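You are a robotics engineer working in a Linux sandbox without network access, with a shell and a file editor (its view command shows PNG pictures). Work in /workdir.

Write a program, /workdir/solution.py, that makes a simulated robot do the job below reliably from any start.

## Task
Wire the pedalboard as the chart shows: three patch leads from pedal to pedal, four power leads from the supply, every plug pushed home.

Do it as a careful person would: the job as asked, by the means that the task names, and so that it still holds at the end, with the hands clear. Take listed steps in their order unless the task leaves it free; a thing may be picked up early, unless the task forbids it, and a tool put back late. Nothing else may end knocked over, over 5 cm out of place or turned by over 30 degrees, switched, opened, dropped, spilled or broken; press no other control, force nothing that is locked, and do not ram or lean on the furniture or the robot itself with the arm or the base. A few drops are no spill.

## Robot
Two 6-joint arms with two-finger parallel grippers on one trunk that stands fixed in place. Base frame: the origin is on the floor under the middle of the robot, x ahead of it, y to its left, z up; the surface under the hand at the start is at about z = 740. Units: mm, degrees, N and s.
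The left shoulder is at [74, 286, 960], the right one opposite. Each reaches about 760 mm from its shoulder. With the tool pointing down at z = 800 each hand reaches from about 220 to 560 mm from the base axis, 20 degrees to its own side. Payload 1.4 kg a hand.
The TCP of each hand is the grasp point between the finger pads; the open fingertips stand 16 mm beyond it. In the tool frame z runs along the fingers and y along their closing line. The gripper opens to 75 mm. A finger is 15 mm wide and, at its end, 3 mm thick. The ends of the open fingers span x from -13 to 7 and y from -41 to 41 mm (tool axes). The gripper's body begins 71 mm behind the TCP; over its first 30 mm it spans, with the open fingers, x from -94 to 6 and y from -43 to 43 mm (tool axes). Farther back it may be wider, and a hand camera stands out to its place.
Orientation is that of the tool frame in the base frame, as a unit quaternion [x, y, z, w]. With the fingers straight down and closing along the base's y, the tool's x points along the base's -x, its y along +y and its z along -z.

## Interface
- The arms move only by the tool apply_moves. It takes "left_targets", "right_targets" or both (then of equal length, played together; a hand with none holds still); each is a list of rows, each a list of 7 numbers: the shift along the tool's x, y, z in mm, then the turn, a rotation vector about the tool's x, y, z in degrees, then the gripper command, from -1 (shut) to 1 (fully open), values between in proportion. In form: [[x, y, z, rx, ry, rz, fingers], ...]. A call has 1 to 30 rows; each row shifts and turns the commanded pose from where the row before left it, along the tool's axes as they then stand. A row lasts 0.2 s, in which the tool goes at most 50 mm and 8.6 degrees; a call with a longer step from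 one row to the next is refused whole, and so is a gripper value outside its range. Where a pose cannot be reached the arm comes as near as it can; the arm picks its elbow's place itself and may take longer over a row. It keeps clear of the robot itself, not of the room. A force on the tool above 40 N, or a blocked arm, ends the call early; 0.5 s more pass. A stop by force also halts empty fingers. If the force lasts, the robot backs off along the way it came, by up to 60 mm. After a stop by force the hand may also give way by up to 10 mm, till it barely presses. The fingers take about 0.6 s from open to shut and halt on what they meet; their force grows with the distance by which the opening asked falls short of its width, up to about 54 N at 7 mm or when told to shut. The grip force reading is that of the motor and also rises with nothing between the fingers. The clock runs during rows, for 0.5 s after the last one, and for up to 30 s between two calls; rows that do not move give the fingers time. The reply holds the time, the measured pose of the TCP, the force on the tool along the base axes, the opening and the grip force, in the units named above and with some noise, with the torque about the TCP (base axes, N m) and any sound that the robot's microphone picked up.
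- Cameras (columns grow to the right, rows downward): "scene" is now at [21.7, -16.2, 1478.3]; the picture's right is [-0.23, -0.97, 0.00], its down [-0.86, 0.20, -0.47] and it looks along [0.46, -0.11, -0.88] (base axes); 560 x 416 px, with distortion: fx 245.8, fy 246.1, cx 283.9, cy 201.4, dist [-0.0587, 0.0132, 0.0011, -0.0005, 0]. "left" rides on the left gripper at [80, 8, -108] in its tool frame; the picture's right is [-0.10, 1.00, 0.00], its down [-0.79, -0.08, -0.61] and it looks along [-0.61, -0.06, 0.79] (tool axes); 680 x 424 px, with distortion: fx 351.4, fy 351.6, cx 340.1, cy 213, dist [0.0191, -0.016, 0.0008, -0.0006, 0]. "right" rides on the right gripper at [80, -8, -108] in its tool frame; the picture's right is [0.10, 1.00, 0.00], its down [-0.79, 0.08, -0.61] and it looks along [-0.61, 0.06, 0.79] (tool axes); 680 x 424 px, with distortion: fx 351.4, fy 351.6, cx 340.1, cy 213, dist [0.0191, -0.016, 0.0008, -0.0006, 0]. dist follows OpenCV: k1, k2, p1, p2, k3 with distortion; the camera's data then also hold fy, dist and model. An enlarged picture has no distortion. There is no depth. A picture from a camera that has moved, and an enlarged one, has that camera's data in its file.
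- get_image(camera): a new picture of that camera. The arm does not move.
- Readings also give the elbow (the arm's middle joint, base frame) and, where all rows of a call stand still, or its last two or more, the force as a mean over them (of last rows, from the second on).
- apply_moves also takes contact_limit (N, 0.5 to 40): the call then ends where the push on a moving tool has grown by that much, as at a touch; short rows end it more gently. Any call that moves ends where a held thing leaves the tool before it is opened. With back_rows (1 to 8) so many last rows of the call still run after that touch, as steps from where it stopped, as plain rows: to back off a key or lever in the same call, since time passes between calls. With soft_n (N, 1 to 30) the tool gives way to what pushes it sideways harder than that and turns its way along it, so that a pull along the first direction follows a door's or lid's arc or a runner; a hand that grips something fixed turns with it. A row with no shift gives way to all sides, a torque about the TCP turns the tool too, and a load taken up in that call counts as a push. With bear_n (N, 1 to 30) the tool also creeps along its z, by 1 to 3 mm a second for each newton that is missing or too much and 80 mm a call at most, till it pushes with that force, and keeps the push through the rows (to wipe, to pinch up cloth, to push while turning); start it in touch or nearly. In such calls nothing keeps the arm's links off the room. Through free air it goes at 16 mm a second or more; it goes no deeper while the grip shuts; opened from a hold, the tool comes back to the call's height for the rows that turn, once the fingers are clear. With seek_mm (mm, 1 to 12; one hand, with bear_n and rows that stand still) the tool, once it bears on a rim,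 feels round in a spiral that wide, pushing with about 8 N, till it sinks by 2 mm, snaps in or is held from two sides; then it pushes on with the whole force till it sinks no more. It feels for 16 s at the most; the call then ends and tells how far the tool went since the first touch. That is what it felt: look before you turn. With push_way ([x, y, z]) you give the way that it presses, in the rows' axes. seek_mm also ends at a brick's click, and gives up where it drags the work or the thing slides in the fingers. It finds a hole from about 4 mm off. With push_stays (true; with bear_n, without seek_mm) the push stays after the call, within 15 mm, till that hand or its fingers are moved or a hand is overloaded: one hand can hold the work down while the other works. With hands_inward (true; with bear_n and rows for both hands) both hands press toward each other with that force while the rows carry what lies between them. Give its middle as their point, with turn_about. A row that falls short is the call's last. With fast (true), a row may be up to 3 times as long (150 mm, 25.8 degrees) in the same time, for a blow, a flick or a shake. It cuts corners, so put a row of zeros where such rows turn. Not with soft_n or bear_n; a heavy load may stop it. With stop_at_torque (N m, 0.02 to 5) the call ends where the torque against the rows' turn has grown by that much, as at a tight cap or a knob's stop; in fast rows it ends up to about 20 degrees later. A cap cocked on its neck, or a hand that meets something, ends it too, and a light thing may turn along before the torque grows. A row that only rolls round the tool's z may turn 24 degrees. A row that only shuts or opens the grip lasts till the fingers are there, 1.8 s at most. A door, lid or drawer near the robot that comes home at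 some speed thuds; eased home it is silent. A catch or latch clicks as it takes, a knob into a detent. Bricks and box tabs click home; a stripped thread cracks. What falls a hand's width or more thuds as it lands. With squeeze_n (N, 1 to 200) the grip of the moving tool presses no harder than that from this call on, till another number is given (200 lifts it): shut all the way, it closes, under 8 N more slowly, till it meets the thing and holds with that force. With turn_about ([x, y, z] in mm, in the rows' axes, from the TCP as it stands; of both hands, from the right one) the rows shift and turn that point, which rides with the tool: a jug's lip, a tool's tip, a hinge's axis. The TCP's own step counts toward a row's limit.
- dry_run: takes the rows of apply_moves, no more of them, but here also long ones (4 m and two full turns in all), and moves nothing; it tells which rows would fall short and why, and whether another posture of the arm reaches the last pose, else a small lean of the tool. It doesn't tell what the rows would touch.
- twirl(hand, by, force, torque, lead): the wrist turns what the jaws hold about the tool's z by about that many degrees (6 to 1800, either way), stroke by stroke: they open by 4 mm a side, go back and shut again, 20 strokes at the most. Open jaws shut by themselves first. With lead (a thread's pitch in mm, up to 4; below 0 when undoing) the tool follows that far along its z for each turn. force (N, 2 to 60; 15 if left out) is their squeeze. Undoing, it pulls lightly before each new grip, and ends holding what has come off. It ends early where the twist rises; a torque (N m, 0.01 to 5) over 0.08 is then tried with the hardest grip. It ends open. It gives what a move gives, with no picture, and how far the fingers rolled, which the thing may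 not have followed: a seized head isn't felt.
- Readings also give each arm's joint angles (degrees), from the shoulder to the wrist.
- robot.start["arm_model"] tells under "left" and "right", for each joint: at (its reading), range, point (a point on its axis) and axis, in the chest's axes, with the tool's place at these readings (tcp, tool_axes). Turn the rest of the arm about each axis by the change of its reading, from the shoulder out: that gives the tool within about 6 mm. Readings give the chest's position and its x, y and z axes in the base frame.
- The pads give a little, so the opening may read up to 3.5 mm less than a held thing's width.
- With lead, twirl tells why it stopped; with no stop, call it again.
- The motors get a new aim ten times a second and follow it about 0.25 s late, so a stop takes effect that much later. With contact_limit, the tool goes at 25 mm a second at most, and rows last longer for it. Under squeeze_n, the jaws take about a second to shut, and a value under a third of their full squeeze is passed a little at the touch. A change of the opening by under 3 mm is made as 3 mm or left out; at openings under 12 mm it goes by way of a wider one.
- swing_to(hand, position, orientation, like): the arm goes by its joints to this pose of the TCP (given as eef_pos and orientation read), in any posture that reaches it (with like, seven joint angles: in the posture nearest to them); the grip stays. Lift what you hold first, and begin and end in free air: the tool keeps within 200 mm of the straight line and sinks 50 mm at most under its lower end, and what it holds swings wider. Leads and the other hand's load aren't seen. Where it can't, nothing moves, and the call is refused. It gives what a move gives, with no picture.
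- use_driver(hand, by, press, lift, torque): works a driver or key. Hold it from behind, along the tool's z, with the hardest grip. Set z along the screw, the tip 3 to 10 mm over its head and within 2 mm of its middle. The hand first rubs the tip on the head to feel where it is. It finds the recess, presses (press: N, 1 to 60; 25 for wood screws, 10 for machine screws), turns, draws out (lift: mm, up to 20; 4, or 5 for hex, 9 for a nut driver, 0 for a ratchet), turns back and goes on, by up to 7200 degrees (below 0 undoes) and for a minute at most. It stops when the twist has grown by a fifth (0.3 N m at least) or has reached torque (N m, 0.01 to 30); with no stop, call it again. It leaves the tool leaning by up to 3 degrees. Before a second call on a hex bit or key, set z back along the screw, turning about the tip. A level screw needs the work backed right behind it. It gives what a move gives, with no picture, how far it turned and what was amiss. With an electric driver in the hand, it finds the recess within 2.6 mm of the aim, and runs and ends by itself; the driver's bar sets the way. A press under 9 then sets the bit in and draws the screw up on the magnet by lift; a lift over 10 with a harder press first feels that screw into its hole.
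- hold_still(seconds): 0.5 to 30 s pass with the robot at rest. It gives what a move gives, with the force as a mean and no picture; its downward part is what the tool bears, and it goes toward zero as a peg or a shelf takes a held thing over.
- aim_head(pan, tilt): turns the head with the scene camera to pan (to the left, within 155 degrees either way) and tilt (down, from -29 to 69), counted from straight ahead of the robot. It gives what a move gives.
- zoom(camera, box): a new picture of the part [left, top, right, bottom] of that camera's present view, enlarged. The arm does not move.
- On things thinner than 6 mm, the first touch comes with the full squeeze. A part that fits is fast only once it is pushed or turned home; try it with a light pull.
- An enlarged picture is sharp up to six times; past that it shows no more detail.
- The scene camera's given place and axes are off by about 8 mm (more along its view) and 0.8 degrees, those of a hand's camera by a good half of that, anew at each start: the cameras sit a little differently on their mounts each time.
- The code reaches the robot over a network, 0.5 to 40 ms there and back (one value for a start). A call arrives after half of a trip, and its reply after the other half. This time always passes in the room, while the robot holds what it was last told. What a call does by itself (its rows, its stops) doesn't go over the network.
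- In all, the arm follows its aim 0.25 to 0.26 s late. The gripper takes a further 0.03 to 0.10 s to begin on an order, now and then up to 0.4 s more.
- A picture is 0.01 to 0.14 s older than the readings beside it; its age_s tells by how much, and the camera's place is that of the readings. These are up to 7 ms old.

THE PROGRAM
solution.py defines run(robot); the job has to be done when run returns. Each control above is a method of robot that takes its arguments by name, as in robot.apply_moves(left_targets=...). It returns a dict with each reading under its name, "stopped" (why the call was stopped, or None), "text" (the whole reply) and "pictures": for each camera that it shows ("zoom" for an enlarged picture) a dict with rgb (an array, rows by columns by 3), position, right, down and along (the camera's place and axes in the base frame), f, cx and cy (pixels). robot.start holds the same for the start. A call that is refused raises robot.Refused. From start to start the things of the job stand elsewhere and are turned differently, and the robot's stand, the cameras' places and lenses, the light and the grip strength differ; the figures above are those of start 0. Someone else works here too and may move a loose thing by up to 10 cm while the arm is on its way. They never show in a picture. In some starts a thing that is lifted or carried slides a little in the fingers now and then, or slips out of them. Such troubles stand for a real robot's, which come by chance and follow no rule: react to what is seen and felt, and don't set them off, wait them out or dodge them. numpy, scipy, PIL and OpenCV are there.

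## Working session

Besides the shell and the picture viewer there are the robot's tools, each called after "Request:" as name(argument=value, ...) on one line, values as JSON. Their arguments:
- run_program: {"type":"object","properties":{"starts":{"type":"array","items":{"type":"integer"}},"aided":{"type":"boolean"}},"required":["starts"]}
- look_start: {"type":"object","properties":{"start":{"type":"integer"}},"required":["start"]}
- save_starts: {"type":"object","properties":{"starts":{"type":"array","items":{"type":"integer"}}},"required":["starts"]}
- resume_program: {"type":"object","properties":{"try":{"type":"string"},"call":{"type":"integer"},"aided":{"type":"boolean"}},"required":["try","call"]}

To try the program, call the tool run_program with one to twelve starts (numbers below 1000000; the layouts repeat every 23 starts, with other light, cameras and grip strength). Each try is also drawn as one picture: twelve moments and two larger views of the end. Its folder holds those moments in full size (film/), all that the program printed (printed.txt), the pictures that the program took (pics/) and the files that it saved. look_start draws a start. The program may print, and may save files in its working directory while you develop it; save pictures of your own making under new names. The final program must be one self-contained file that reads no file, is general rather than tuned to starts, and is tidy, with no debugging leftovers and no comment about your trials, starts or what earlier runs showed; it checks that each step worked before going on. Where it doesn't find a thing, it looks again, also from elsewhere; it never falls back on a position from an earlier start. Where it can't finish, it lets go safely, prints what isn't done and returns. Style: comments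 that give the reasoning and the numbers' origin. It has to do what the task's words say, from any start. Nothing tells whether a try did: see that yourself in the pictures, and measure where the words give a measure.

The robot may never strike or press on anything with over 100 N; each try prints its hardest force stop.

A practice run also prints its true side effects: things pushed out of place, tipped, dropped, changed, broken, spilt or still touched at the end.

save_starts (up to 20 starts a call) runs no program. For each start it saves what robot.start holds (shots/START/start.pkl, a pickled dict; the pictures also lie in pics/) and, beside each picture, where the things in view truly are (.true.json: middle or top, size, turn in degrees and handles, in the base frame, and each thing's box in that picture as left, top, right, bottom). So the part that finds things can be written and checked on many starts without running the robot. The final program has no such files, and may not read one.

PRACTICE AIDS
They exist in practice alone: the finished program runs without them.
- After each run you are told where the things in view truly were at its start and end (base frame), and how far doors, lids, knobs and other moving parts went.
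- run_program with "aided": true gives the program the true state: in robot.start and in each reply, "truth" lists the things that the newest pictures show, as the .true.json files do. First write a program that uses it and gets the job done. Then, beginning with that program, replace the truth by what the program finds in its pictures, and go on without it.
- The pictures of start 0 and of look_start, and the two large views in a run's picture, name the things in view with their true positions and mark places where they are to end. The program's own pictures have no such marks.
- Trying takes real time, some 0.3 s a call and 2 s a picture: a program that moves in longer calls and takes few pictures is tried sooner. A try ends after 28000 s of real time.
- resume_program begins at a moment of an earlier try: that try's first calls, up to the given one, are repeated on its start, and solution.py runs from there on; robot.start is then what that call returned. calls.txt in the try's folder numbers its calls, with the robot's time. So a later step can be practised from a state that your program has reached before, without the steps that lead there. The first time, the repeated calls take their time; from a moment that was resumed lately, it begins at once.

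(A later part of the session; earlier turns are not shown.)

View /workdir/dev/m1.png

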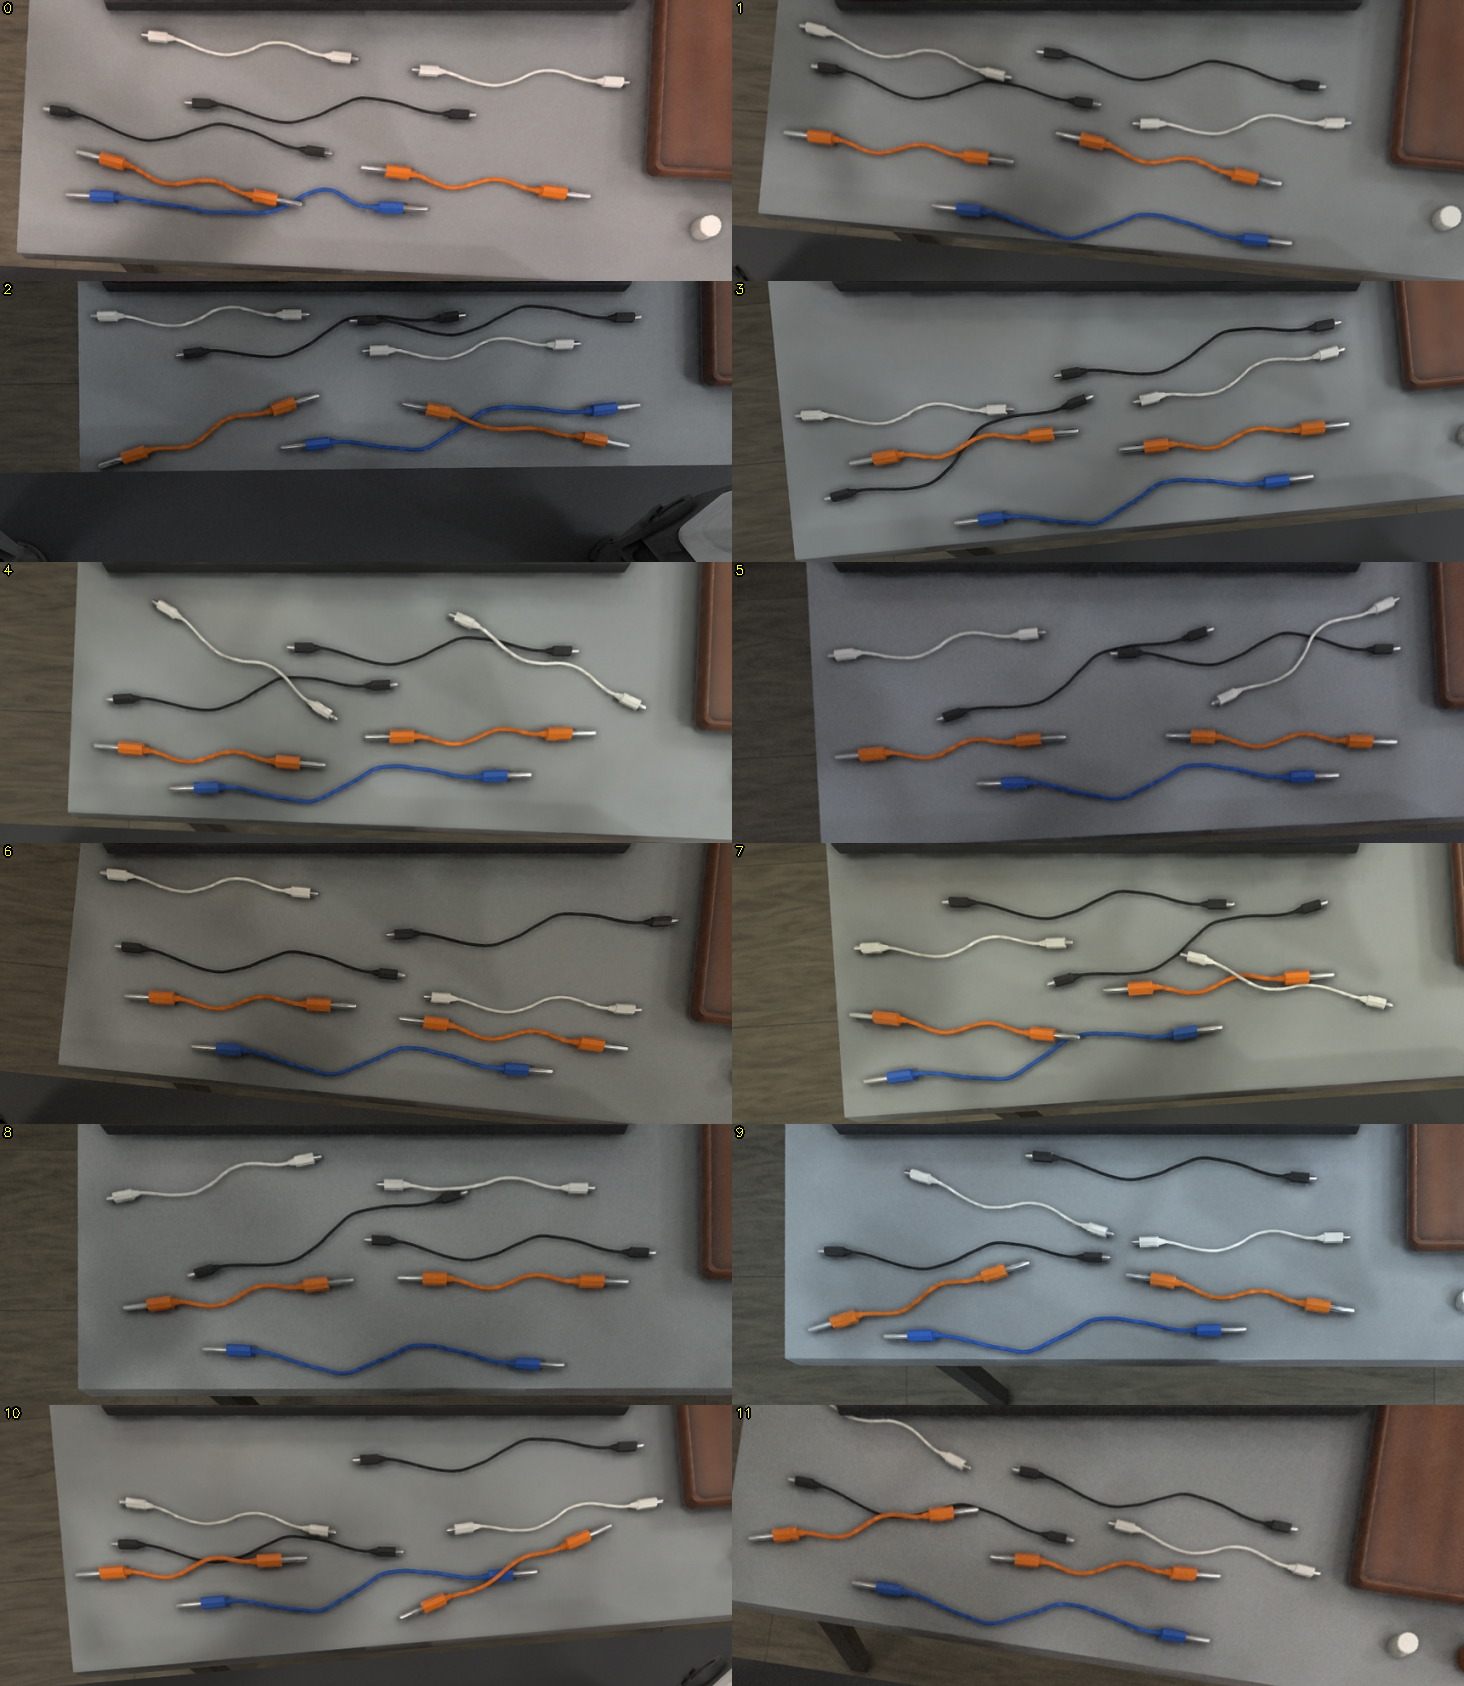

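View /workdir/dev/m2.png

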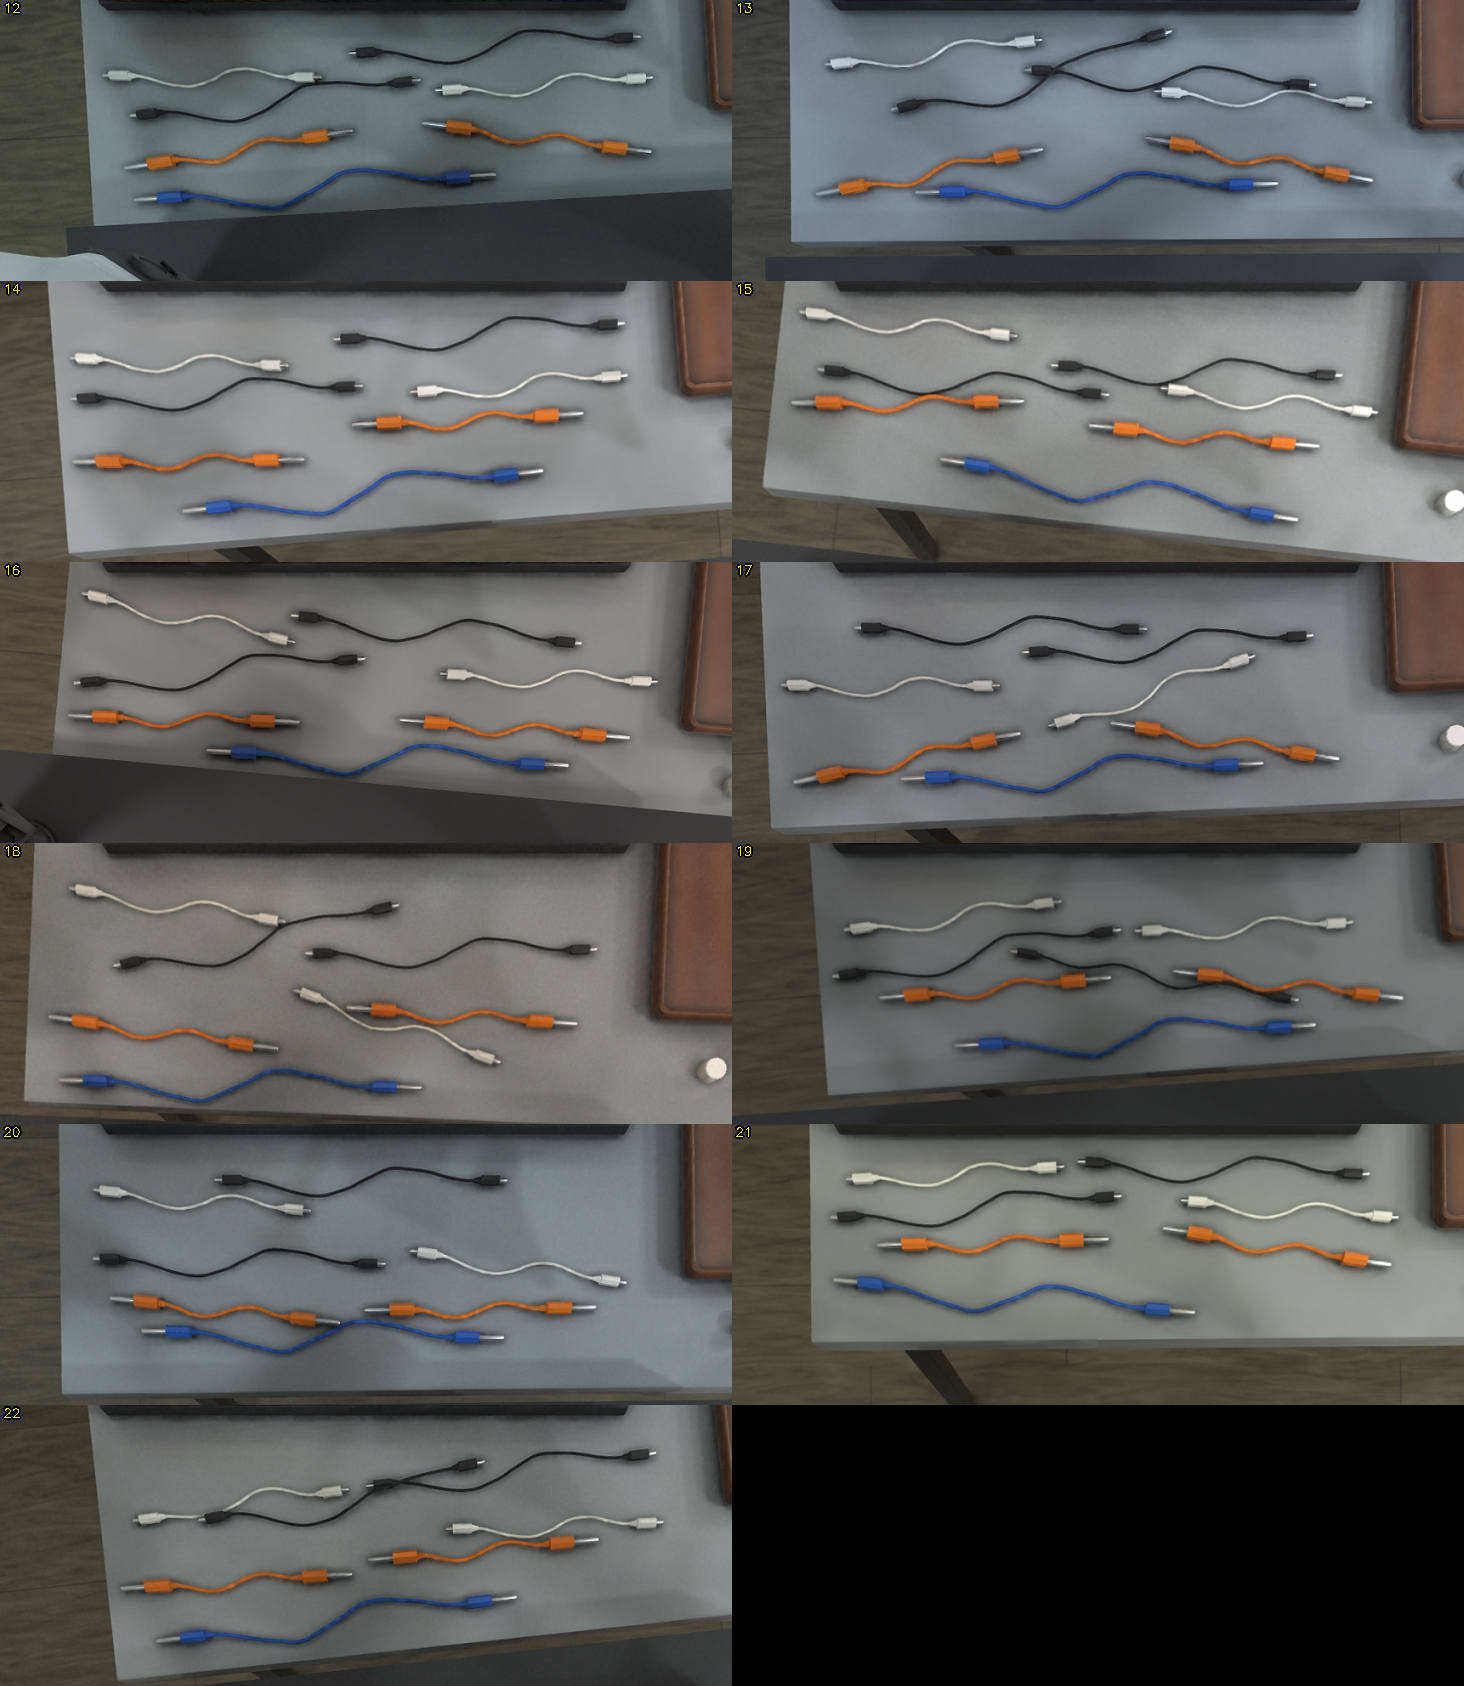

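```bash
cd /workdir && ls && ls dev && wc -l dev/*.py && cat dev/kin.py dev/trk.py
```

```text
dev
pics
runs
shots
solution.py
start0
__pycache__
arm.py
ba1.pkl
ba1.py
cal1.pkl
cal1.py
cal2.pkl
cal2.py
cal3.py
cal4.py
frame.pkl
kin.py
lab.py
lib.py
m1.png
m2.png
mont.py
ortho.py
rec.py
sc.py
t1.py
t2.py
trk.py
  138 dev/arm.py
  105 dev/ba1.py
   21 dev/cal1.py
   23 dev/cal2.py
   48 dev/cal3.py
   54 dev/cal4.py
   43 dev/kin.py
   22 dev/lab.py
   33 dev/lib.py
   19 dev/mont.py
   39 dev/ortho.py
   22 dev/rec.py
   16 dev/sc.py
   11 dev/t1.py
   10 dev/t2.py
  108 dev/trk.py
  712 total
import numpy as np
from scipy.spatial.transform import Rotation as Rot
def rotm(v):
    v=np.asarray(v,float); a=np.linalg.norm(v)
    if a<1e-12: return np.eye(3)
    k=v/a; K=np.array([[0,-k[2],k[1]],[k[2],0,-k[0]],[-k[1],k[0],0]])
    return np.eye(3)+np.sin(a)*K+(1-np.cos(a))*K@K
def rotv(R): return Rot.from_matrix(R).as_rotvec()
DOWN=np.diag([-1.,1,-1])
def ori(yaw,tilt,roll=0):
    return rotm([0,0,np.radians(yaw)])@rotm([np.radians(roll),0,0])@rotm([0,-np.radians(tilt),0])@DOWN
J=[0,1,3,4,5,6]
class Kin:
    def __init__(s,start,h):
        m=start['arm_model'][h]; C=np.array(start['chest axes']).T; c=np.array(start['chest position'])
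        C=np.eye(3)
        s.at=np.array(m['at'])[J]; s.rng=np.array(m['range'])[J]
        s.pt=np.array(m['point'])[J]@C.T+c; s.ax=np.array(m['axis'])[J]@C.T; s.ax/=np.linalg.norm(s.ax,axis=1)[:,None]
        s.tcp=C@np.array(m['tcp'])+c; s.R=Rot.from_matrix(C@np.array(m['tool_axes']).T).as_matrix()
    def fk(s,q,full=False):
        R=np.eye(3); t=np.zeros(3); P=[];A=[]
        for i in range(6):
            P.append(R@s.pt[i]+t); A.append(R@s.ax[i])
            Q=rotm(s.ax[i]*np.radians(q[i]-s.at[i]))
            t=t+R@(s.pt[i]-Q@s.pt[i]); R=R@Q
        p=R@s.tcp+t
        if full: return p,R@s.R,np.array(P),np.array(A)
        return p,R@s.R
    def jac(s,q):
        p,R,P,A=s.fk(q,True)
        return p,R,np.vstack([np.cross(A,p-P).T,A.T])
    def ik(s,p,R,q0):
        q=np.array(q0,float)
        for it in range(60):
            a,B,Jm=s.jac(q)
            e=np.r_[p-a,200*rotv(R@B.T)]
            if np.linalg.norm(e)<0.05: break
            Jm=Jm*np.array([1,1,1,200,200,200])[:,None]
            d=np.degrees(np.linalg.solve(Jm.T@Jm+25*np.eye(6),Jm.T@e))
            d*=min(1,20/np.abs(d).max())
            q=q+d; q[:3]=np.clip(q[:3],s.rng[:3,0],s.rng[:3,1])
        return q,np.linalg.norm(e)
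    def margin(s,q): return np.minimum(q-s.rng[:,0],s.rng[:,1]-q).min()
import numpy as np, cv2
from kin import *
from PIL import Image, ImageDraw, ImageFont
EX,EY,EZ=np.eye(3)
class View:
    def __init__(s,pic):
        s.rgb=pic['rgb']; s.f=np.array([pic['f'],pic.get('fy',pic['f'])]); s.c=np.array([pic['cx'],pic['cy']])
        s.dist=np.array(pic.get('dist',np.zeros(5)),float)
        s.R=Rot.from_matrix(np.array([pic['right'],pic['down'],pic['along']]).T).as_matrix(); s.p=np.array(pic['position'],float)
        s.size=np.array(s.rgb.shape[1::-1])
    def project(s,X):
        z=(np.asarray(X)-s.p)@s.R
        d=np.maximum(z[...,2],1e-3); x=np.clip(z[...,0]/d,-1.7,1.7); y=np.clip(z[...,1]/d,-1.7,1.7)
        k1,k2,p1,p2,k3=s.dist; r=x*x+y*y; k=1+r*(k1+r*(k2+r*k3))
        return np.stack([x*k+2*p1*x*y+p2*(r+2*x*x),y*k+p1*(r+2*y*y)+2*p2*x*y],-1)*s.f+s.c
    def rays(s,px):
        K=np.array([[s.f[0],0,s.c[0]],[0,s.f[1],s.c[1]],[0,0,1]])
        q=cv2.undistortPoints(np.asarray(px,float).reshape(-1,1,2),K,s.dist).reshape(-1,2)
        return np.c_[q,np.ones(len(q))]@s.R.T
    def inside(s,px,m=2): return ((px>m)&(px<s.size-1-m)).all(-1)
    def sample(s,X,im=None):
        return cv2.remap(s.rgb if im is None else im,s.project(X).astype(np.float32),None,cv2.INTER_LINEAR,borderMode=cv2.BORDER_REPLICATE)
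PEDALS={'DRIVE':243.,'PHASE':137.,'DELAY':-137.,'REVERB':-243.}
TOP=23.05
S=3
def lettering(text,w,h):
    im=Image.new('L',(900,160)); d=ImageDraw.Draw(im); d.text((20,20),text,255,ImageFont.load_default(100),stroke_width=2)
    if text=='1':
        l,t,r,b=im.getbbox(); d.rectangle((l,b-11,r+16,b-1),255)
    g=cv2.resize(np.float32(im.crop(im.getbbox())),(round(w*S),round(h*S)),interpolation=cv2.INTER_AREA)
    return cv2.GaussianBlur(np.pad(g,2*S),(0,0),1.0)
def ring(r,face):
    d=np.hypot(*np.mgrid[-7*S:7*S+1,-7*S:7*S+1])/S
    return cv2.GaussianBlur(np.float32(np.where(d<r,0,np.where(d<r+.7,150,face))),(0,0),1.0)
def marks():
    out=[]
    ch={'DRIVE':([0,1,0],[1,0,0]),'PHASE':([-1,0,0],[1,0,0]),'DELAY':([1,0,0],[0,1,0]),'REVERB':([0,1,0],[0,0,1])}
    for n,y in PEDALS.items():
        ink,paint=ch[n]
        out.append((n,np.array([75.6,y+{'DRIVE':-.2,'PHASE':-.3,'DELAY':.6,'REVERB':-.1}[n],TOP]),EY,EX,lettering(n,67.5,{'DRIVE':15.8,'PHASE':14,'DELAY':14.8,'REVERB':11.7}[n]),ink))
        for t,dy,w,h,r in(('IN',31,12.6,10,3.6),('9V',0,16.2,10,3.15),('OUT',-31,23.3,8.2,3.6)):
            out.append((n+t+'f',np.array([0,y+dy,14.75]),-EY,-EZ,lettering(t,w,h),ink))
            out.append((n+t+'t',np.array([9.1,y+dy,TOP]),-EY,-EX,lettering(t,w*(1 if t=='OUT' else 1.06),h*(1 if t=='OUT' else 1.06)),ink))
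            out.append((n+t+'r',np.array([-.4,y+dy,0]),-EY,-EZ,ring(r,200),paint))
    g=[.3,.4,.3]
    for i in range(4):
        y=45-30*i
        out.append(('S%df'%(i+1),np.array([0,y,14.75]),-EY,-EZ,lettering(str(i+1),7.7 if i==3 else 6.9,10),g))
        out.append(('S%dt'%(i+1),np.array([10.6,y+.2,TOP]),-EY,-EX,lettering(str(i+1),11 if i==3 else 9.8,14.2),g))
        out.append(('S%dr'%(i+1),np.array([-.4,y,0]),-EY,-EZ,ring(3.15,15),g))
    out.append(('SUP',np.array([39.6,-.6,TOP]),-EY,-EX,lettering('9 V SUPPLY',88,11.2),g))
    return out
MARKS=marks()
def match(v,reach,least=0.62):
    out=[]
    for k,(n,o,a,b,T,ch) in enumerate(MARKS):
        ray=(o-v.p)/np.linalg.norm(o-v.p)
        if ray@np.cross(a,b)<0.2 or not v.inside(v.project(o),-reach): continue
        if reach>15 and n[-1]=='r': continue
        m=int(reach*S); h,w=T.shape
        i,j=np.mgrid[-m:h+m,-m:w+m]
        X=o+((j-(w-1)/2)/S)[...,None]*a+((i-(h-1)/2)/S)[...,None]*b
        im=v.sample(X).astype(np.float32)@np.float32(ch)
        sc=cv2.matchTemplate(im,T,cv2.TM_CCOEFF_NORMED)
        y,x=np.unravel_index(sc.argmax(),sc.shape)
        if sc[y,x]<least or not(0<y<2*m and 0<x<2*m): continue
        if not v.inside(v.project(X[[y,y,y+h-1,y+h-1],[x,x+w-1,x,x+w-1]]),0).all(): continue
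        sub=lambda l,c,r:0.5*(l-r)/min(l-2*c+r,-1e-9)
        P=o+(x-m+sub(*sc[y,x-1:x+2]))/S*a+(y-m+sub(*sc[y-1:y+2,x]))/S*b
        out.append((k,v.project(P),sc[y,x]))
    return out
def fit(v,X,px,p0,R0,sp,sr,start):
    """camera pose by robust GN; step = (shift, turn about camera)"""
    W0=np.diag([1/sp**2]*3+[1/np.radians(sr)**2]*3)
    for c in np.r_[np.geomspace(start,1,10),1,1]:
        uv=v.project(X); Jm=[]
        for e in np.eye(3): Jm.append((v.project(X-0.01*e)-uv)/0.01)
        for e in np.eye(3): Jm.append((v.project(X-1e-4*np.cross(e,X-v.p))-uv)/1e-4)
        Jm=np.stack(Jm,-1)
        sg=np.hypot(0.2,0.12*v.f[0]/((X-v.p)@v.R[:,2]))
        e=(px-uv)/sg[:,None]; Jm/=sg[:,None,None]; n=np.linalg.norm(e,axis=1)
        w=1/(1+(n/(2.5*c))**2)**2
        H=np.einsum('n,nia,nib->ab',w,Jm,Jm); g=np.einsum('n,nia,ni->a',w,Jm,e)
        d=np.linalg.solve(H/c**2+W0,g/c**2+W0@np.r_[p0-v.p,rotv(R0@v.R.T)])
        v.p=v.p+d[:3]; v.R=rotm(d[3:])@v.R
    return H,n
def track(v,sp=8,sr=4,reaches=(32,10,3)):
    p0,R0=v.p.copy(),v.R.copy()
    for reach in reaches:
        m=match(v,reach)
        if len(m)<3: return None
        X=np.array([MARKS[k][1] for k,_,_ in m]); px=np.array([a[1] for a in m])
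        H,n=fit(v,X,px,p0,R0,sp,sr,reach*2)
    return m,H,n
def find_board(v,z=804.):
    x,y=np.mgrid[250:900:4,-600:600:4]
    hsv=cv2.cvtColor(v.sample(np.dstack([x,y,0*x+z])),cv2.COLOR_RGB2HSV_FULL).astype(float)
    hue=hsv[...,0]*360/256
    best=(0,)
    paint=[cv2.blur(np.float32((np.abs((hue-h+180)%360-180)<w)&(hsv[...,1]>s)),(22,28)) for h,w,s in((0,14,110),(46,14,110),(132,35,70),(262,28,70))]
    for yaw in np.radians(np.arange(-40,41,1.)):
        t=sum(cv2.warpAffine(m,np.array([[1,0,-d*np.cos(yaw)/4],[0,1,d*np.sin(yaw)/4]]),m.shape[::-1]) for m,d in zip(paint,PEDALS.values()))
        i=np.unravel_index(t.argmax(),t.shape)
        if t[i]>best[0]: best=(t[i],np.array([x[i],y[i],z]),yaw)
    B=rotm([0,0,best[2]])
    return best[0],best[1]-B@[52,0,TOP],B
def box_round(v,X,pad=0):
    px=v.project(X); return [*np.maximum(px.min(0)-pad,0),*np.minimum(px.max(0)+pad,v.size)]
```

```bash
cd /workdir && cat dev/arm.py dev/rec.py dev/sc.py dev/mont.py && cat solution.py
```

```text
import numpy as np, cv2
from kin import *
import trk
from trk import *
RAD=np.pi/180
TABLE=-41.
def yaw_of(R): return np.degrees(np.arctan2(-R[0,1],R[1,1]))
def wrap(a): return (a+180)%360-180
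class Arm:
    SPREAD=np.r_[[1,.8,.8,2.5,2.5,3],[4.5]*3,[.4]*3,[12]*3,[.3,.4,1.5],.15,.4]
    def __init__(s,cell,name):
        s.cell=cell; s.robot=cell.robot; s.name=name; s.side=1 if name=='left' else -1
        s.kin=Kin(s.robot.start,name); s.slack=np.zeros(6); s.q=s.kin.at.copy()
        s.x=np.zeros(20); s.x[16]=-.9; s.x[18:]=.3,.9; s.C=np.diag(s.SPREAD**2)
        s.read(s.robot.start); s.cmd=s.read_pose; s.width=75.; s.aim=s.q.copy()
    def read(s,r):
        s.read_pose=np.array(r[s.name+'_eef_pos'],float),Rot.from_quat(r[s.name+'_orientation']).as_matrix()
        q=np.array(r[s.name+'_joint angles'])[J]
        s.slack=np.clip(s.slack-(q-s.q),-np.array([.12,.02,.01,.01,.04,.03]),[.12,.02,.01,.01,.04,.03]); s.q=q
        s.force=np.array(r[s.name+'_force']); s.opening=r[s.name+'_gripper_width']; s.grip=r[s.name+'_gripper_force']
    def model(s,q):
        p,R,P,A=s.kin.fk(q,True)
        tau=np.array([sum(m*np.cross(c-P[i],[0,0,-9.81e-3])@A[i] for c,m in((P[4],.35),(P[5],.35),(P[5]+50*R[:,2],.6))) for i in(3,4)])
        d=s.x[:6].copy(); d[3:5]+=tau*s.x[18:]
        p,R,P,A=s.kin.fk(q+d,True)
        o,B=s.cell.board; Q=rotm(s.x[15:18]*RAD)@B.T
        return Q@(p-o)+s.x[12:15],Q@R,(P-o)@Q.T+s.x[12:15],A@Q.T,tau
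    def pose(s):
        p,R,_,_,_=s.model(s.q+s.slack)
        p0,R0=s.kin.fk(s.q)
        return p+R@R0.T@(s.read_pose[0]-p0),R
    def solve(s,p,R,q=None):
        if q is None:
            foot=s.model(s.q)[2][0]; az=np.degrees(np.arctan2(p[1]-foot[1],p[0]-foot[0]))
            q=np.array([-s.side*az,30,100,40,90,s.side*wrap(yaw_of(R)-az)])
        q=np.array(q,float)
        for it in range(40):
            a,Q,P,A,_=s.model(q)
            e=np.r_[p-a,200*rotv(R@Q.T)]
            if np.linalg.norm(e)<0.05: break
            Jm=np.vstack([np.cross(A,a-P).T,200*A.T])
            d=np.degrees(np.linalg.solve(Jm.T@Jm+25*np.eye(6),Jm.T@e))
            q+=d*min(1,20/np.abs(d).max()); q[2]=max(q[2],5)
        return q,(s.kin.margin(q) if np.linalg.norm(e)<0.5 else -99)
    def place(s,v):
        p,R=s.pose(); p0,R0=s.read_pose[0],s.kin.fk(s.q)[1]
        M=R@rotm(s.x[9:12]*RAD)@R0.T
        v.p=p+M@(v.given[0]-p0)+R@s.x[6:9]; v.R=M@v.given[1]
    def sens(s,v):
        p,R,P,A,tau=s.model(s.q)
        turn=lambda a,o:np.vstack([np.cross(a,v.p-o).T,a.T])*RAD; shift=lambda a:np.vstack([a.T,0*a.T])
        Jq=turn(A,P)
        return np.hstack([Jq,shift(R.T),turn(R.T,p),shift(np.eye(3)),turn(np.eye(3),s.x[12:15]),Jq[:,3:5]*tau])
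    def look(s,box=None,learn=True):
        r=s.robot.get_image(camera=s.name) if box is None else s.robot.zoom(camera=s.name,box=[float(b) for b in box])
        v=View(list(r['pictures'].values())[0]); v.given=v.p,v.R; s.place(v); v.marks=0
        if not learn: return v
        Jm=s.sens(v); N=np.diag(np.r_[[.35]*3,[.1*RAD]*3]**2); C=Jm@s.C@Jm.T+N
        p0,R0=v.p,v.R; first=np.sqrt(np.trace(C[3:,3:]))>RAD
        a=track(v,sp=np.sqrt(np.trace(C[:3,:3])),sr=np.sqrt(np.trace(C[3:,3:]))/RAD,reaches=(32,10,3) if first else (8,3))
        if a is None or (a[2]<3).sum()<(10 if first else 5):
            v.p,v.R=p0,R0; print('no board',a and len(a[2])); return v
        m,H,n=a; v.marks=(n<3).sum(); p1,R1=v.p,v.R
        Cm=np.linalg.inv(H+np.diag([1e-2]*3+[100]*3)); x0=s.x.copy()
        for it in range(4):
            s.place(v); Jm=s.sens(v); e=np.r_[p1-v.p,rotv(R1@v.R.T)]
            if it==0: e0=e
            Kg=s.C@Jm.T@np.linalg.inv(Jm@s.C@Jm.T+N+Cm); s.x=x0+Kg@(e+Jm@(s.x-x0))
        s.C=s.C-Kg@Jm@s.C; s.place(v)
        print(' look',s.name,v.marks,'inn',e0[:3].round(1),(e0[3:]/RAD).round(2),'res',e[:3].round(1),(e[3:]/RAD).round(2))
        return v
    def rows(s,qs):
        out=[]; p,R=s.cmd
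        for q in qs:
            p1,R1=s.kin.fk(q); rv=rotv(R.T@R1); n=int(max(1,np.ceil(np.linalg.norm(p1-p)/49),np.ceil(np.linalg.norm(rv)/RAD/8.5)))
            for i in range(n):
                out.append([*((R@rotm(rv*i/n)).T@(p1-p)/n),*(rv/n/RAD),s.width/37.5-1])
            p,R=p1,R1
        return out,(p,R)
    def send(s,qs,**k):
        rows,end=s.rows(qs)
        while rows:
            r=s.robot.apply_moves(**{s.name+'_targets':np.array(rows[:30]).tolist()},**k); rows=rows[30:]
            s.read(r); s.last=r
            if r['stopped']:
                print(' stop:',r['stopped']); s.cmd=s.read_pose[0],end[1]; s.aim=s.q.copy(); return r['stopped']
        s.cmd=end; s.aim=qs[-1]
    def path(s,*targets,step=30):
        qs=[]; q=s.aim; p,R=s.model(q)[:2]
        for p1,R1 in targets:
            p1=np.array(p1,float); y0=yaw_of(R); dy=wrap(yaw_of(R1)-y0)
            q1=s.solve(p1,R1)[0]
            turn=s.side*((q1[5]-q[5])-(q1[0]-q[0])); dy+=360*round((turn-dy)/360)
            rest=rotv((rotm(EZ*dy*RAD)@R).T@R1)
            n=int(max(1,np.ceil(np.linalg.norm(p1-p)/step),np.ceil((abs(dy)+np.linalg.norm(rest)/RAD)/7)))
            for t in np.arange(1,n+1)/n:
                q,m=s.solve(p+t*(p1-p),rotm(EZ*dy*t*RAD)@R@rotm(rest*t),q); qs.append(q)
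                if m<0: print(' path margin',m,q.round())
            p,R=p1,R1
        return qs
    def go(s,*targets,step=30,still=1,**k):
        qs=s.path(*targets,step=step); return s.send(qs+[qs[-1]]*still,**k)
    def home_in(s,p,R,tol=1.,tries=6):
        goal=s.solve(p,R,s.q)[0]
        for i in range(tries):
            e=p-s.pose()[0]
            if np.linalg.norm(e)<tol and np.abs(goal-s.q).max()<1: break
            d=goal-s.q-s.slack
            lag=np.array([.25,.38,.2,.3,.3,.25])
            want=goal+lag*np.tanh(d/.12)+[0,.1,-.15,0,0,0]
            s.send([want,want])
        print(' home',i,(s.pose()[0]-p).round(1))
    def jaws(s,w,wait=3,**k):
        s.width=w; return s.send([s.aim]*wait,**k)
class Cell:
    def __init__(s,robot):
        s.robot=robot; s.board=(np.array([480.,0,781]),np.eye(3))
        s.arms={h:Arm(s,h) for h in('left','right')}
    def park(s,a):
        o,B=s.board; a.go((B.T@(np.array([170,480*a.side,1000])-o),B.T@ori(30*a.side,0)))
    def scene(s,X=None):
        r=s.robot.get_image(camera='scene') if X is None else s.robot.zoom(camera='scene',box=[float(b) for b in box_round(s.wide,X)])
        v=View(list(r['pictures'].values())[0])
        if hasattr(s,'head'): v.p,v.R=s.head
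        return v
    def setup(s):
        for a in s.arms.values(): s.park(a)
        s.robot.aim_head(pan=0,tilt=62)
        v=s.wide=s.scene(); sc,o,B=find_board(v); pg,Rg=v.p,v.R
        v.p,v.R=s.head=(v.p-o)@B,B.T@v.R
        z=s.scene(np.array([[x,y,z] for x in(-10,130) for y in(-300,300) for z in(-40,30)]))
        track(z,8,1); v.p,v.R=s.head=z.p,z.R
        B=Rg@z.R.T; o=pg-B@z.p; o[2]=781; s.board=o,rotm([0,0,rotv(B)[2]]); print('board',o,np.degrees(rotv(B)))
    def calibrate(s,a):
        y=a.side
        for p,yaw,tilt in(((-40,140*y,150),0,10),((-120,200*y,70),-60*y,25),((-50,120*y,40),0,25),((-130,60*y,70),60*y,25)):
            a.width=30; a.go((p,ori(yaw,tilt)),still=2); a.look()
        print(a.x.round(2),np.sqrt(np.diag(a.C)).round(2))
import pickle, numpy as np
np.set_printoptions(precision=2,suppress=True,linewidth=200)
class Rec:
    """logs every call"""
    def __init__(s,robot): s.r=robot; s.start=robot.start; s.Refused=robot.Refused; s.log=[]; s.truth=robot.start.get('truth'); s.n=0
    def __getattr__(s,n):
        def f(**k):
            r=getattr(s.r,n)(**k); s.n+=1
            if r.get('truth'): s.truth=r['truth']
            return r
        return f
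def checkpoint(c,robot,name,**extra):
    keep={}
    c.robot=None
    for a in c.arms.values(): a.robot=None
    pickle.dump((c,extra),open(f'ck_{name}.pkl','wb')); print('CHECKPOINT',name,robot.n)
    c.robot=robot
    for a in c.arms.values(): a.robot=robot
def restore(robot,path):
    c,extra=pickle.load(open(path,'rb')); c.robot=robot
    for a in c.arms.values(): a.robot=robot
    return c,extra
import sys,os; os.environ['OMP_NUM_THREADS']=os.environ['OPENBLAS_NUM_THREADS']='1'
sys.path.insert(0,'/workdir/dev')
from arm import *
from mont import mont
import pickle,glob
def load(n):
    return pickle.load(open(glob.glob(f'/workdir/runs/02[01]_start{n}/scene.pkl')[0],'rb'))
def ortho(vs):
    x,y=np.mgrid[10:-321:-1,430:-431:-1]
    X=np.dstack([x,y,0*x-36]).astype(float)
    return np.where((y>0)[...,None],vs[1].sample(X),vs[0].sample(X))
if __name__=='__main__':
    ims=[ortho(load(n)[2])[...,::-1] for n in range(23)]
    mont(ims[:12],2,'/workdir/dev/m1.png',0.85,labels=[str(i) for i in range(12)])
    mont(ims[12:],2,'/workdir/dev/m2.png',0.85,labels=[str(i) for i in range(12,23)])
    for n in range(23): b=load(n)[0]; print(n,b[0][:2].round(),round(np.degrees(rotv(b[1])[2])),end='; ')
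import sys, cv2, numpy as np
def mont(files, cols, out, scale=1.0, crop=None, labels=None):
    ims=[]
    for i,f in enumerate(files):
        im=cv2.imread(f) if isinstance(f,str) else f
        if crop: im=im[crop[1]:crop[3],crop[0]:crop[2]]
        if scale!=1: im=cv2.resize(im,None,fx=scale,fy=scale,interpolation=cv2.INTER_CUBIC if scale>1 else cv2.INTER_AREA)
        im=im.copy()
        lab=labels[i] if labels else (f[-34:] if isinstance(f,str) else str(i))
        cv2.putText(im,lab,(3,12),0,0.42,(0,0,0),3);cv2.putText(im,lab,(3,12),0,0.42,(0,255,255),1)
        ims.append(im)
    h=max(i.shape[0] for i in ims); w=max(i.shape[1] for i in ims)
    rows=(len(ims)+cols-1)//cols
    M=np.zeros((rows*h,cols*w,3),np.uint8)
    for i,im in enumerate(ims):
        M[i//cols*h:i//cols*h+im.shape[0],i%cols*w:i%cols*w+im.shape[1]]=im
    cv2.imwrite(out,M)
if __name__=='__main__':
    mont(sys.argv[4:],int(sys.argv[2]),sys.argv[1],float(sys.argv[3]))
import sys; sys.path.insert(0,'/workdir/dev')
from arm import *
from rec import *
def run(robot):
    robot=Rec(robot); c=Cell(robot); c.setup()
    vs=[c.scene(np.array([[x,y,-41] for x in(-320,10) for y in ys])) for ys in((-430,15),(-15,430))]
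    pickle.dump((c.board,c.wide,vs,robot.start.get('truth')),open('scene.pkl','wb'))
```

```bash
cd /workdir && cat runs/019_start0/solution.py; ls runs runs/019_start0 runs/017_start0; cat runs/017_start0/solution.py
```

```text
import sys; sys.path.insert(0,'/workdir/dev')
from arm import *
from rec import *
def tb(P):
    o,B=np.array([514.5,-115.2,781]),rotm([0,0,2.95*RAD]); return (np.array(P)-o)@B+[3.3,0,0]
def say(r): return [l for l in r['text'].split('\n') if not l.startswith(('left','right','t:','chest','head'))]
K=np.array([80,80,80,10,10,10])*RAD
SAG=np.array([0,0,0,.3,.7,0])
LAG=np.array([.25,.38,.2,.3,.3,.25])
DOWNPART=.5
def run(robot):
    robot=Rec(robot); c,ex=restore(robot,'/workdir/runs/017_start0/ck_orange.pkl'); robot.n=50; tip=ex['tip']
    a=c.arms['right']; name='orange'
    def truth():
        a.look(learn=False)
        t=min([t for t in robot.truth if name in t['name'] and 'plug' in t['name']],key=lambda t:np.linalg.norm(tb(t['centre'])-a.pose()[0]))
        return (tb(t['centre'])+[33,0,0]).round(1).tolist(),t.get('tilt')
    S=np.array([0,-168,.3]); R=ori(0,30)
    def where(tag,t=False):
        p,Q=a.model(a.q+a.slack-SAG*K*(a.aim-a.q))[:2]
        print(tag,'tip',(p+Q@tip).round(1),'rot',(rotv(Q@R.T)/RAD).round(1),'F',a.force,'dq',(a.aim-a.q).round(1)[1:4],'lag',np.linalg.norm(a.cmd[0]-a.read_pose[0]).round(),say(a.last),truth() if t else ''); return p+Q@tip
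    def want(g,F):
        goal=a.solve(g-R@tip,R,a.q)[0]; _,_,P,A,_=a.model(goal)
        return goal+np.cross(A,S+[5,0,0]-P)@[F,0,-DOWNPART*F]/1000*(1/K+SAG)
    w=want(S+[3,0,-.8],0); w+=LAG*np.tanh((w-a.q)/.12); a.send([w,w]); x=where('touch')
    for F in (1,1,2,2,3,4,5,6,6,7,7,8,8,10,12,14,15,16,17,18,19,20,21,22,23,24,25,26):
        a.send([want(S+[x[0]+4,0,0],F)]*2); x=where(F,F>4)
        if a.last['stopped'] or 'snap' in a.last['text']: break
    else:
        for F in (15,6,0):
            a.send([want(S+[x[0],0,0],F)]*2); x=where(F,True)
    a.look()
runs:
002_start1
004_start0
005_start0
006_start0
006_start12
006_start2
006_start21
006_start23
006_start7
007_start0
008_start0
009_start0
010_start0
011_start0
012_start0
013_start0
014_start0
015_start0
016_start0
017_start0
018_start0
019_start0
020_start0
020_start1
020_start10
020_start11
020_start2
020_start3
020_start4
020_start5
020_start6
020_start7
020_start8
020_start9
021_start12
021_start13
021_start14
021_start15
021_start16
021_start17
021_start18
021_start19
021_start20
021_start21
021_start22

runs/017_start0:
calls.txt
ck_orange.pkl
data.pkl
film
film.png
pics
printed.txt
solution.py

runs/019_start0:
calls.txt
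film
film.png
pics
printed.txt
solution.py
import sys; sys.path.insert(0,'/workdir/dev')
from arm import *
from rec import *
def tb(P):
    o,B=np.array([514.5,-115.2,781]),rotm([0,0,2.95*RAD]); return (np.array(P)-o)@B+[3.3,0,0]
def say(r): return [l for l in r['text'].split('\n') if not l.startswith(('left','right','t:','chest','head'))]
K=np.array([80,80,80,10,10,10])*RAD
LAG=np.array([.25,.38,.2,.3,.3,.25])
def run(robot):
    robot=Rec(robot); c,_=restore(robot,'/workdir/runs/009_start0/ck_cal.pkl'); robot.n=23
    a=c.arms['right']; l=c.arms['left']; data=[]
    c.park(l)
    for name,P,Q,sy,front,tipl,back in(('orange',[321,-151,746.5],[305,-356,746.5],-168,3,30,23),('black',[340,-64,745],[372,238,745],-45,10.5,9.5,20),('blue',[278,-166,746.5],[274,193,746.5],-106,3,30,23)):
        def truth():
            t=min([t for t in robot.truth if name in t['name'] and 'plug' in t['name']],key=lambda t:np.linalg.norm(tb(t['centre'])-a.pose()[0]))
            return tb(t['centre']).round(1),t.get('tilt')
        def pics(tag,X=None):
            v=a.look()
            if X is None: box=[270,130,390,205]
            else: uv=v.project(X); box=[uv[0]-85,uv[1]-53,uv[0]+85,uv[1]+53]
            z=a.look(box,learn=False); data.append((name,tag,v,z,a.pose(),truth(),a.opening)); print(name,tag,truth())
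        P=tb(P); Q=tb(Q); d=(P-Q)/np.linalg.norm(P-Q); yaw=np.degrees(np.arctan2(d[1],d[0]))
        F=P+d*front; R=ori(yaw,30); T=F-d*back; T[2]=TABLE+18.5
        a.width=26; a.go((a.pose()[0]*[1,1,0]+[0,0,110],a.pose()[1]),(T+[0,0,120],R),(T+[0,0,40],R),still=2); pics('hover',P)
        a.go((T+[0,0,6],R)); a.home_in(T,R); pics('down')
        a.jaws(0,5); p,R=a.pose(); print('grip',a.opening,a.grip,p-T); pics('shut')
        tip=R.T@(F+d*tipl-p); tip[1]=0
        a.go((T+[0,0,60],R)); pics('lift')
        S=np.array([0,sy,-1.5]); R=ori(0,30); T=S-R@tip
        a.go((T+[-30,0,40],R)); pics('stage')
        a.go((T+[-8,0,0],R)); a.look(); a.home_in(T+[-3,0,0],R,tol=.7); pics('pre')
        checkpoint(c,robot,name,tip=tip)
        def where(tag):
            p,Q=a.pose(); print(tag,'tip',(p+Q@tip).round(1),'rot',(rotv(Q@R.T)/RAD).round(1),'F',a.force,say(a.last)); return p+Q@tip
        def want(g,F):
            goal=a.solve(g-R@tip,R,a.q)[0]; _,_,P,A,_=a.model(goal)
            return goal+np.cross(A,g-P)@[F,0,0]/1000/K
        w=want(S+[2,0,0],0); w+=LAG*np.tanh((w-a.q)/.12); a.send([w,w]); x=where('touch')
        for F in (2,3,3,4,4,6,6,8,8):
            a.send([want(x+[2,0,0],F)]*2); x=where(F)
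        pics('in')
        if x[0]>3:
            for top in (12,15,18,21,24):
                g=x+[1,0,0]; a.send([want(g,F) for F in list(np.arange(10,top,4.))+[top]*3+list(np.arange(top-5,6,-5.))+[6,6]]); x=where(top)
                if a.last['stopped'] or 'snap' in a.last['text']: break
        p,Q=a.pose(); a.send([a.q+(a.aim-a.q)*.5,a.q,a.q]); where('slack'); a.send([a.q,a.q]); pics('home')
        a.jaws(21,4); pics('open'); p,Q=a.pose(); a.go((p+[-10,0,40],Q)); pics('off',np.array([-15,sy,0]))
        pickle.dump(data,open('data.pkl','wb'))
    c.park(a); c.scene(np.array([[-300,-330,-41],[-300,60,-41],[50,-330,30],[50,60,30]]))
```

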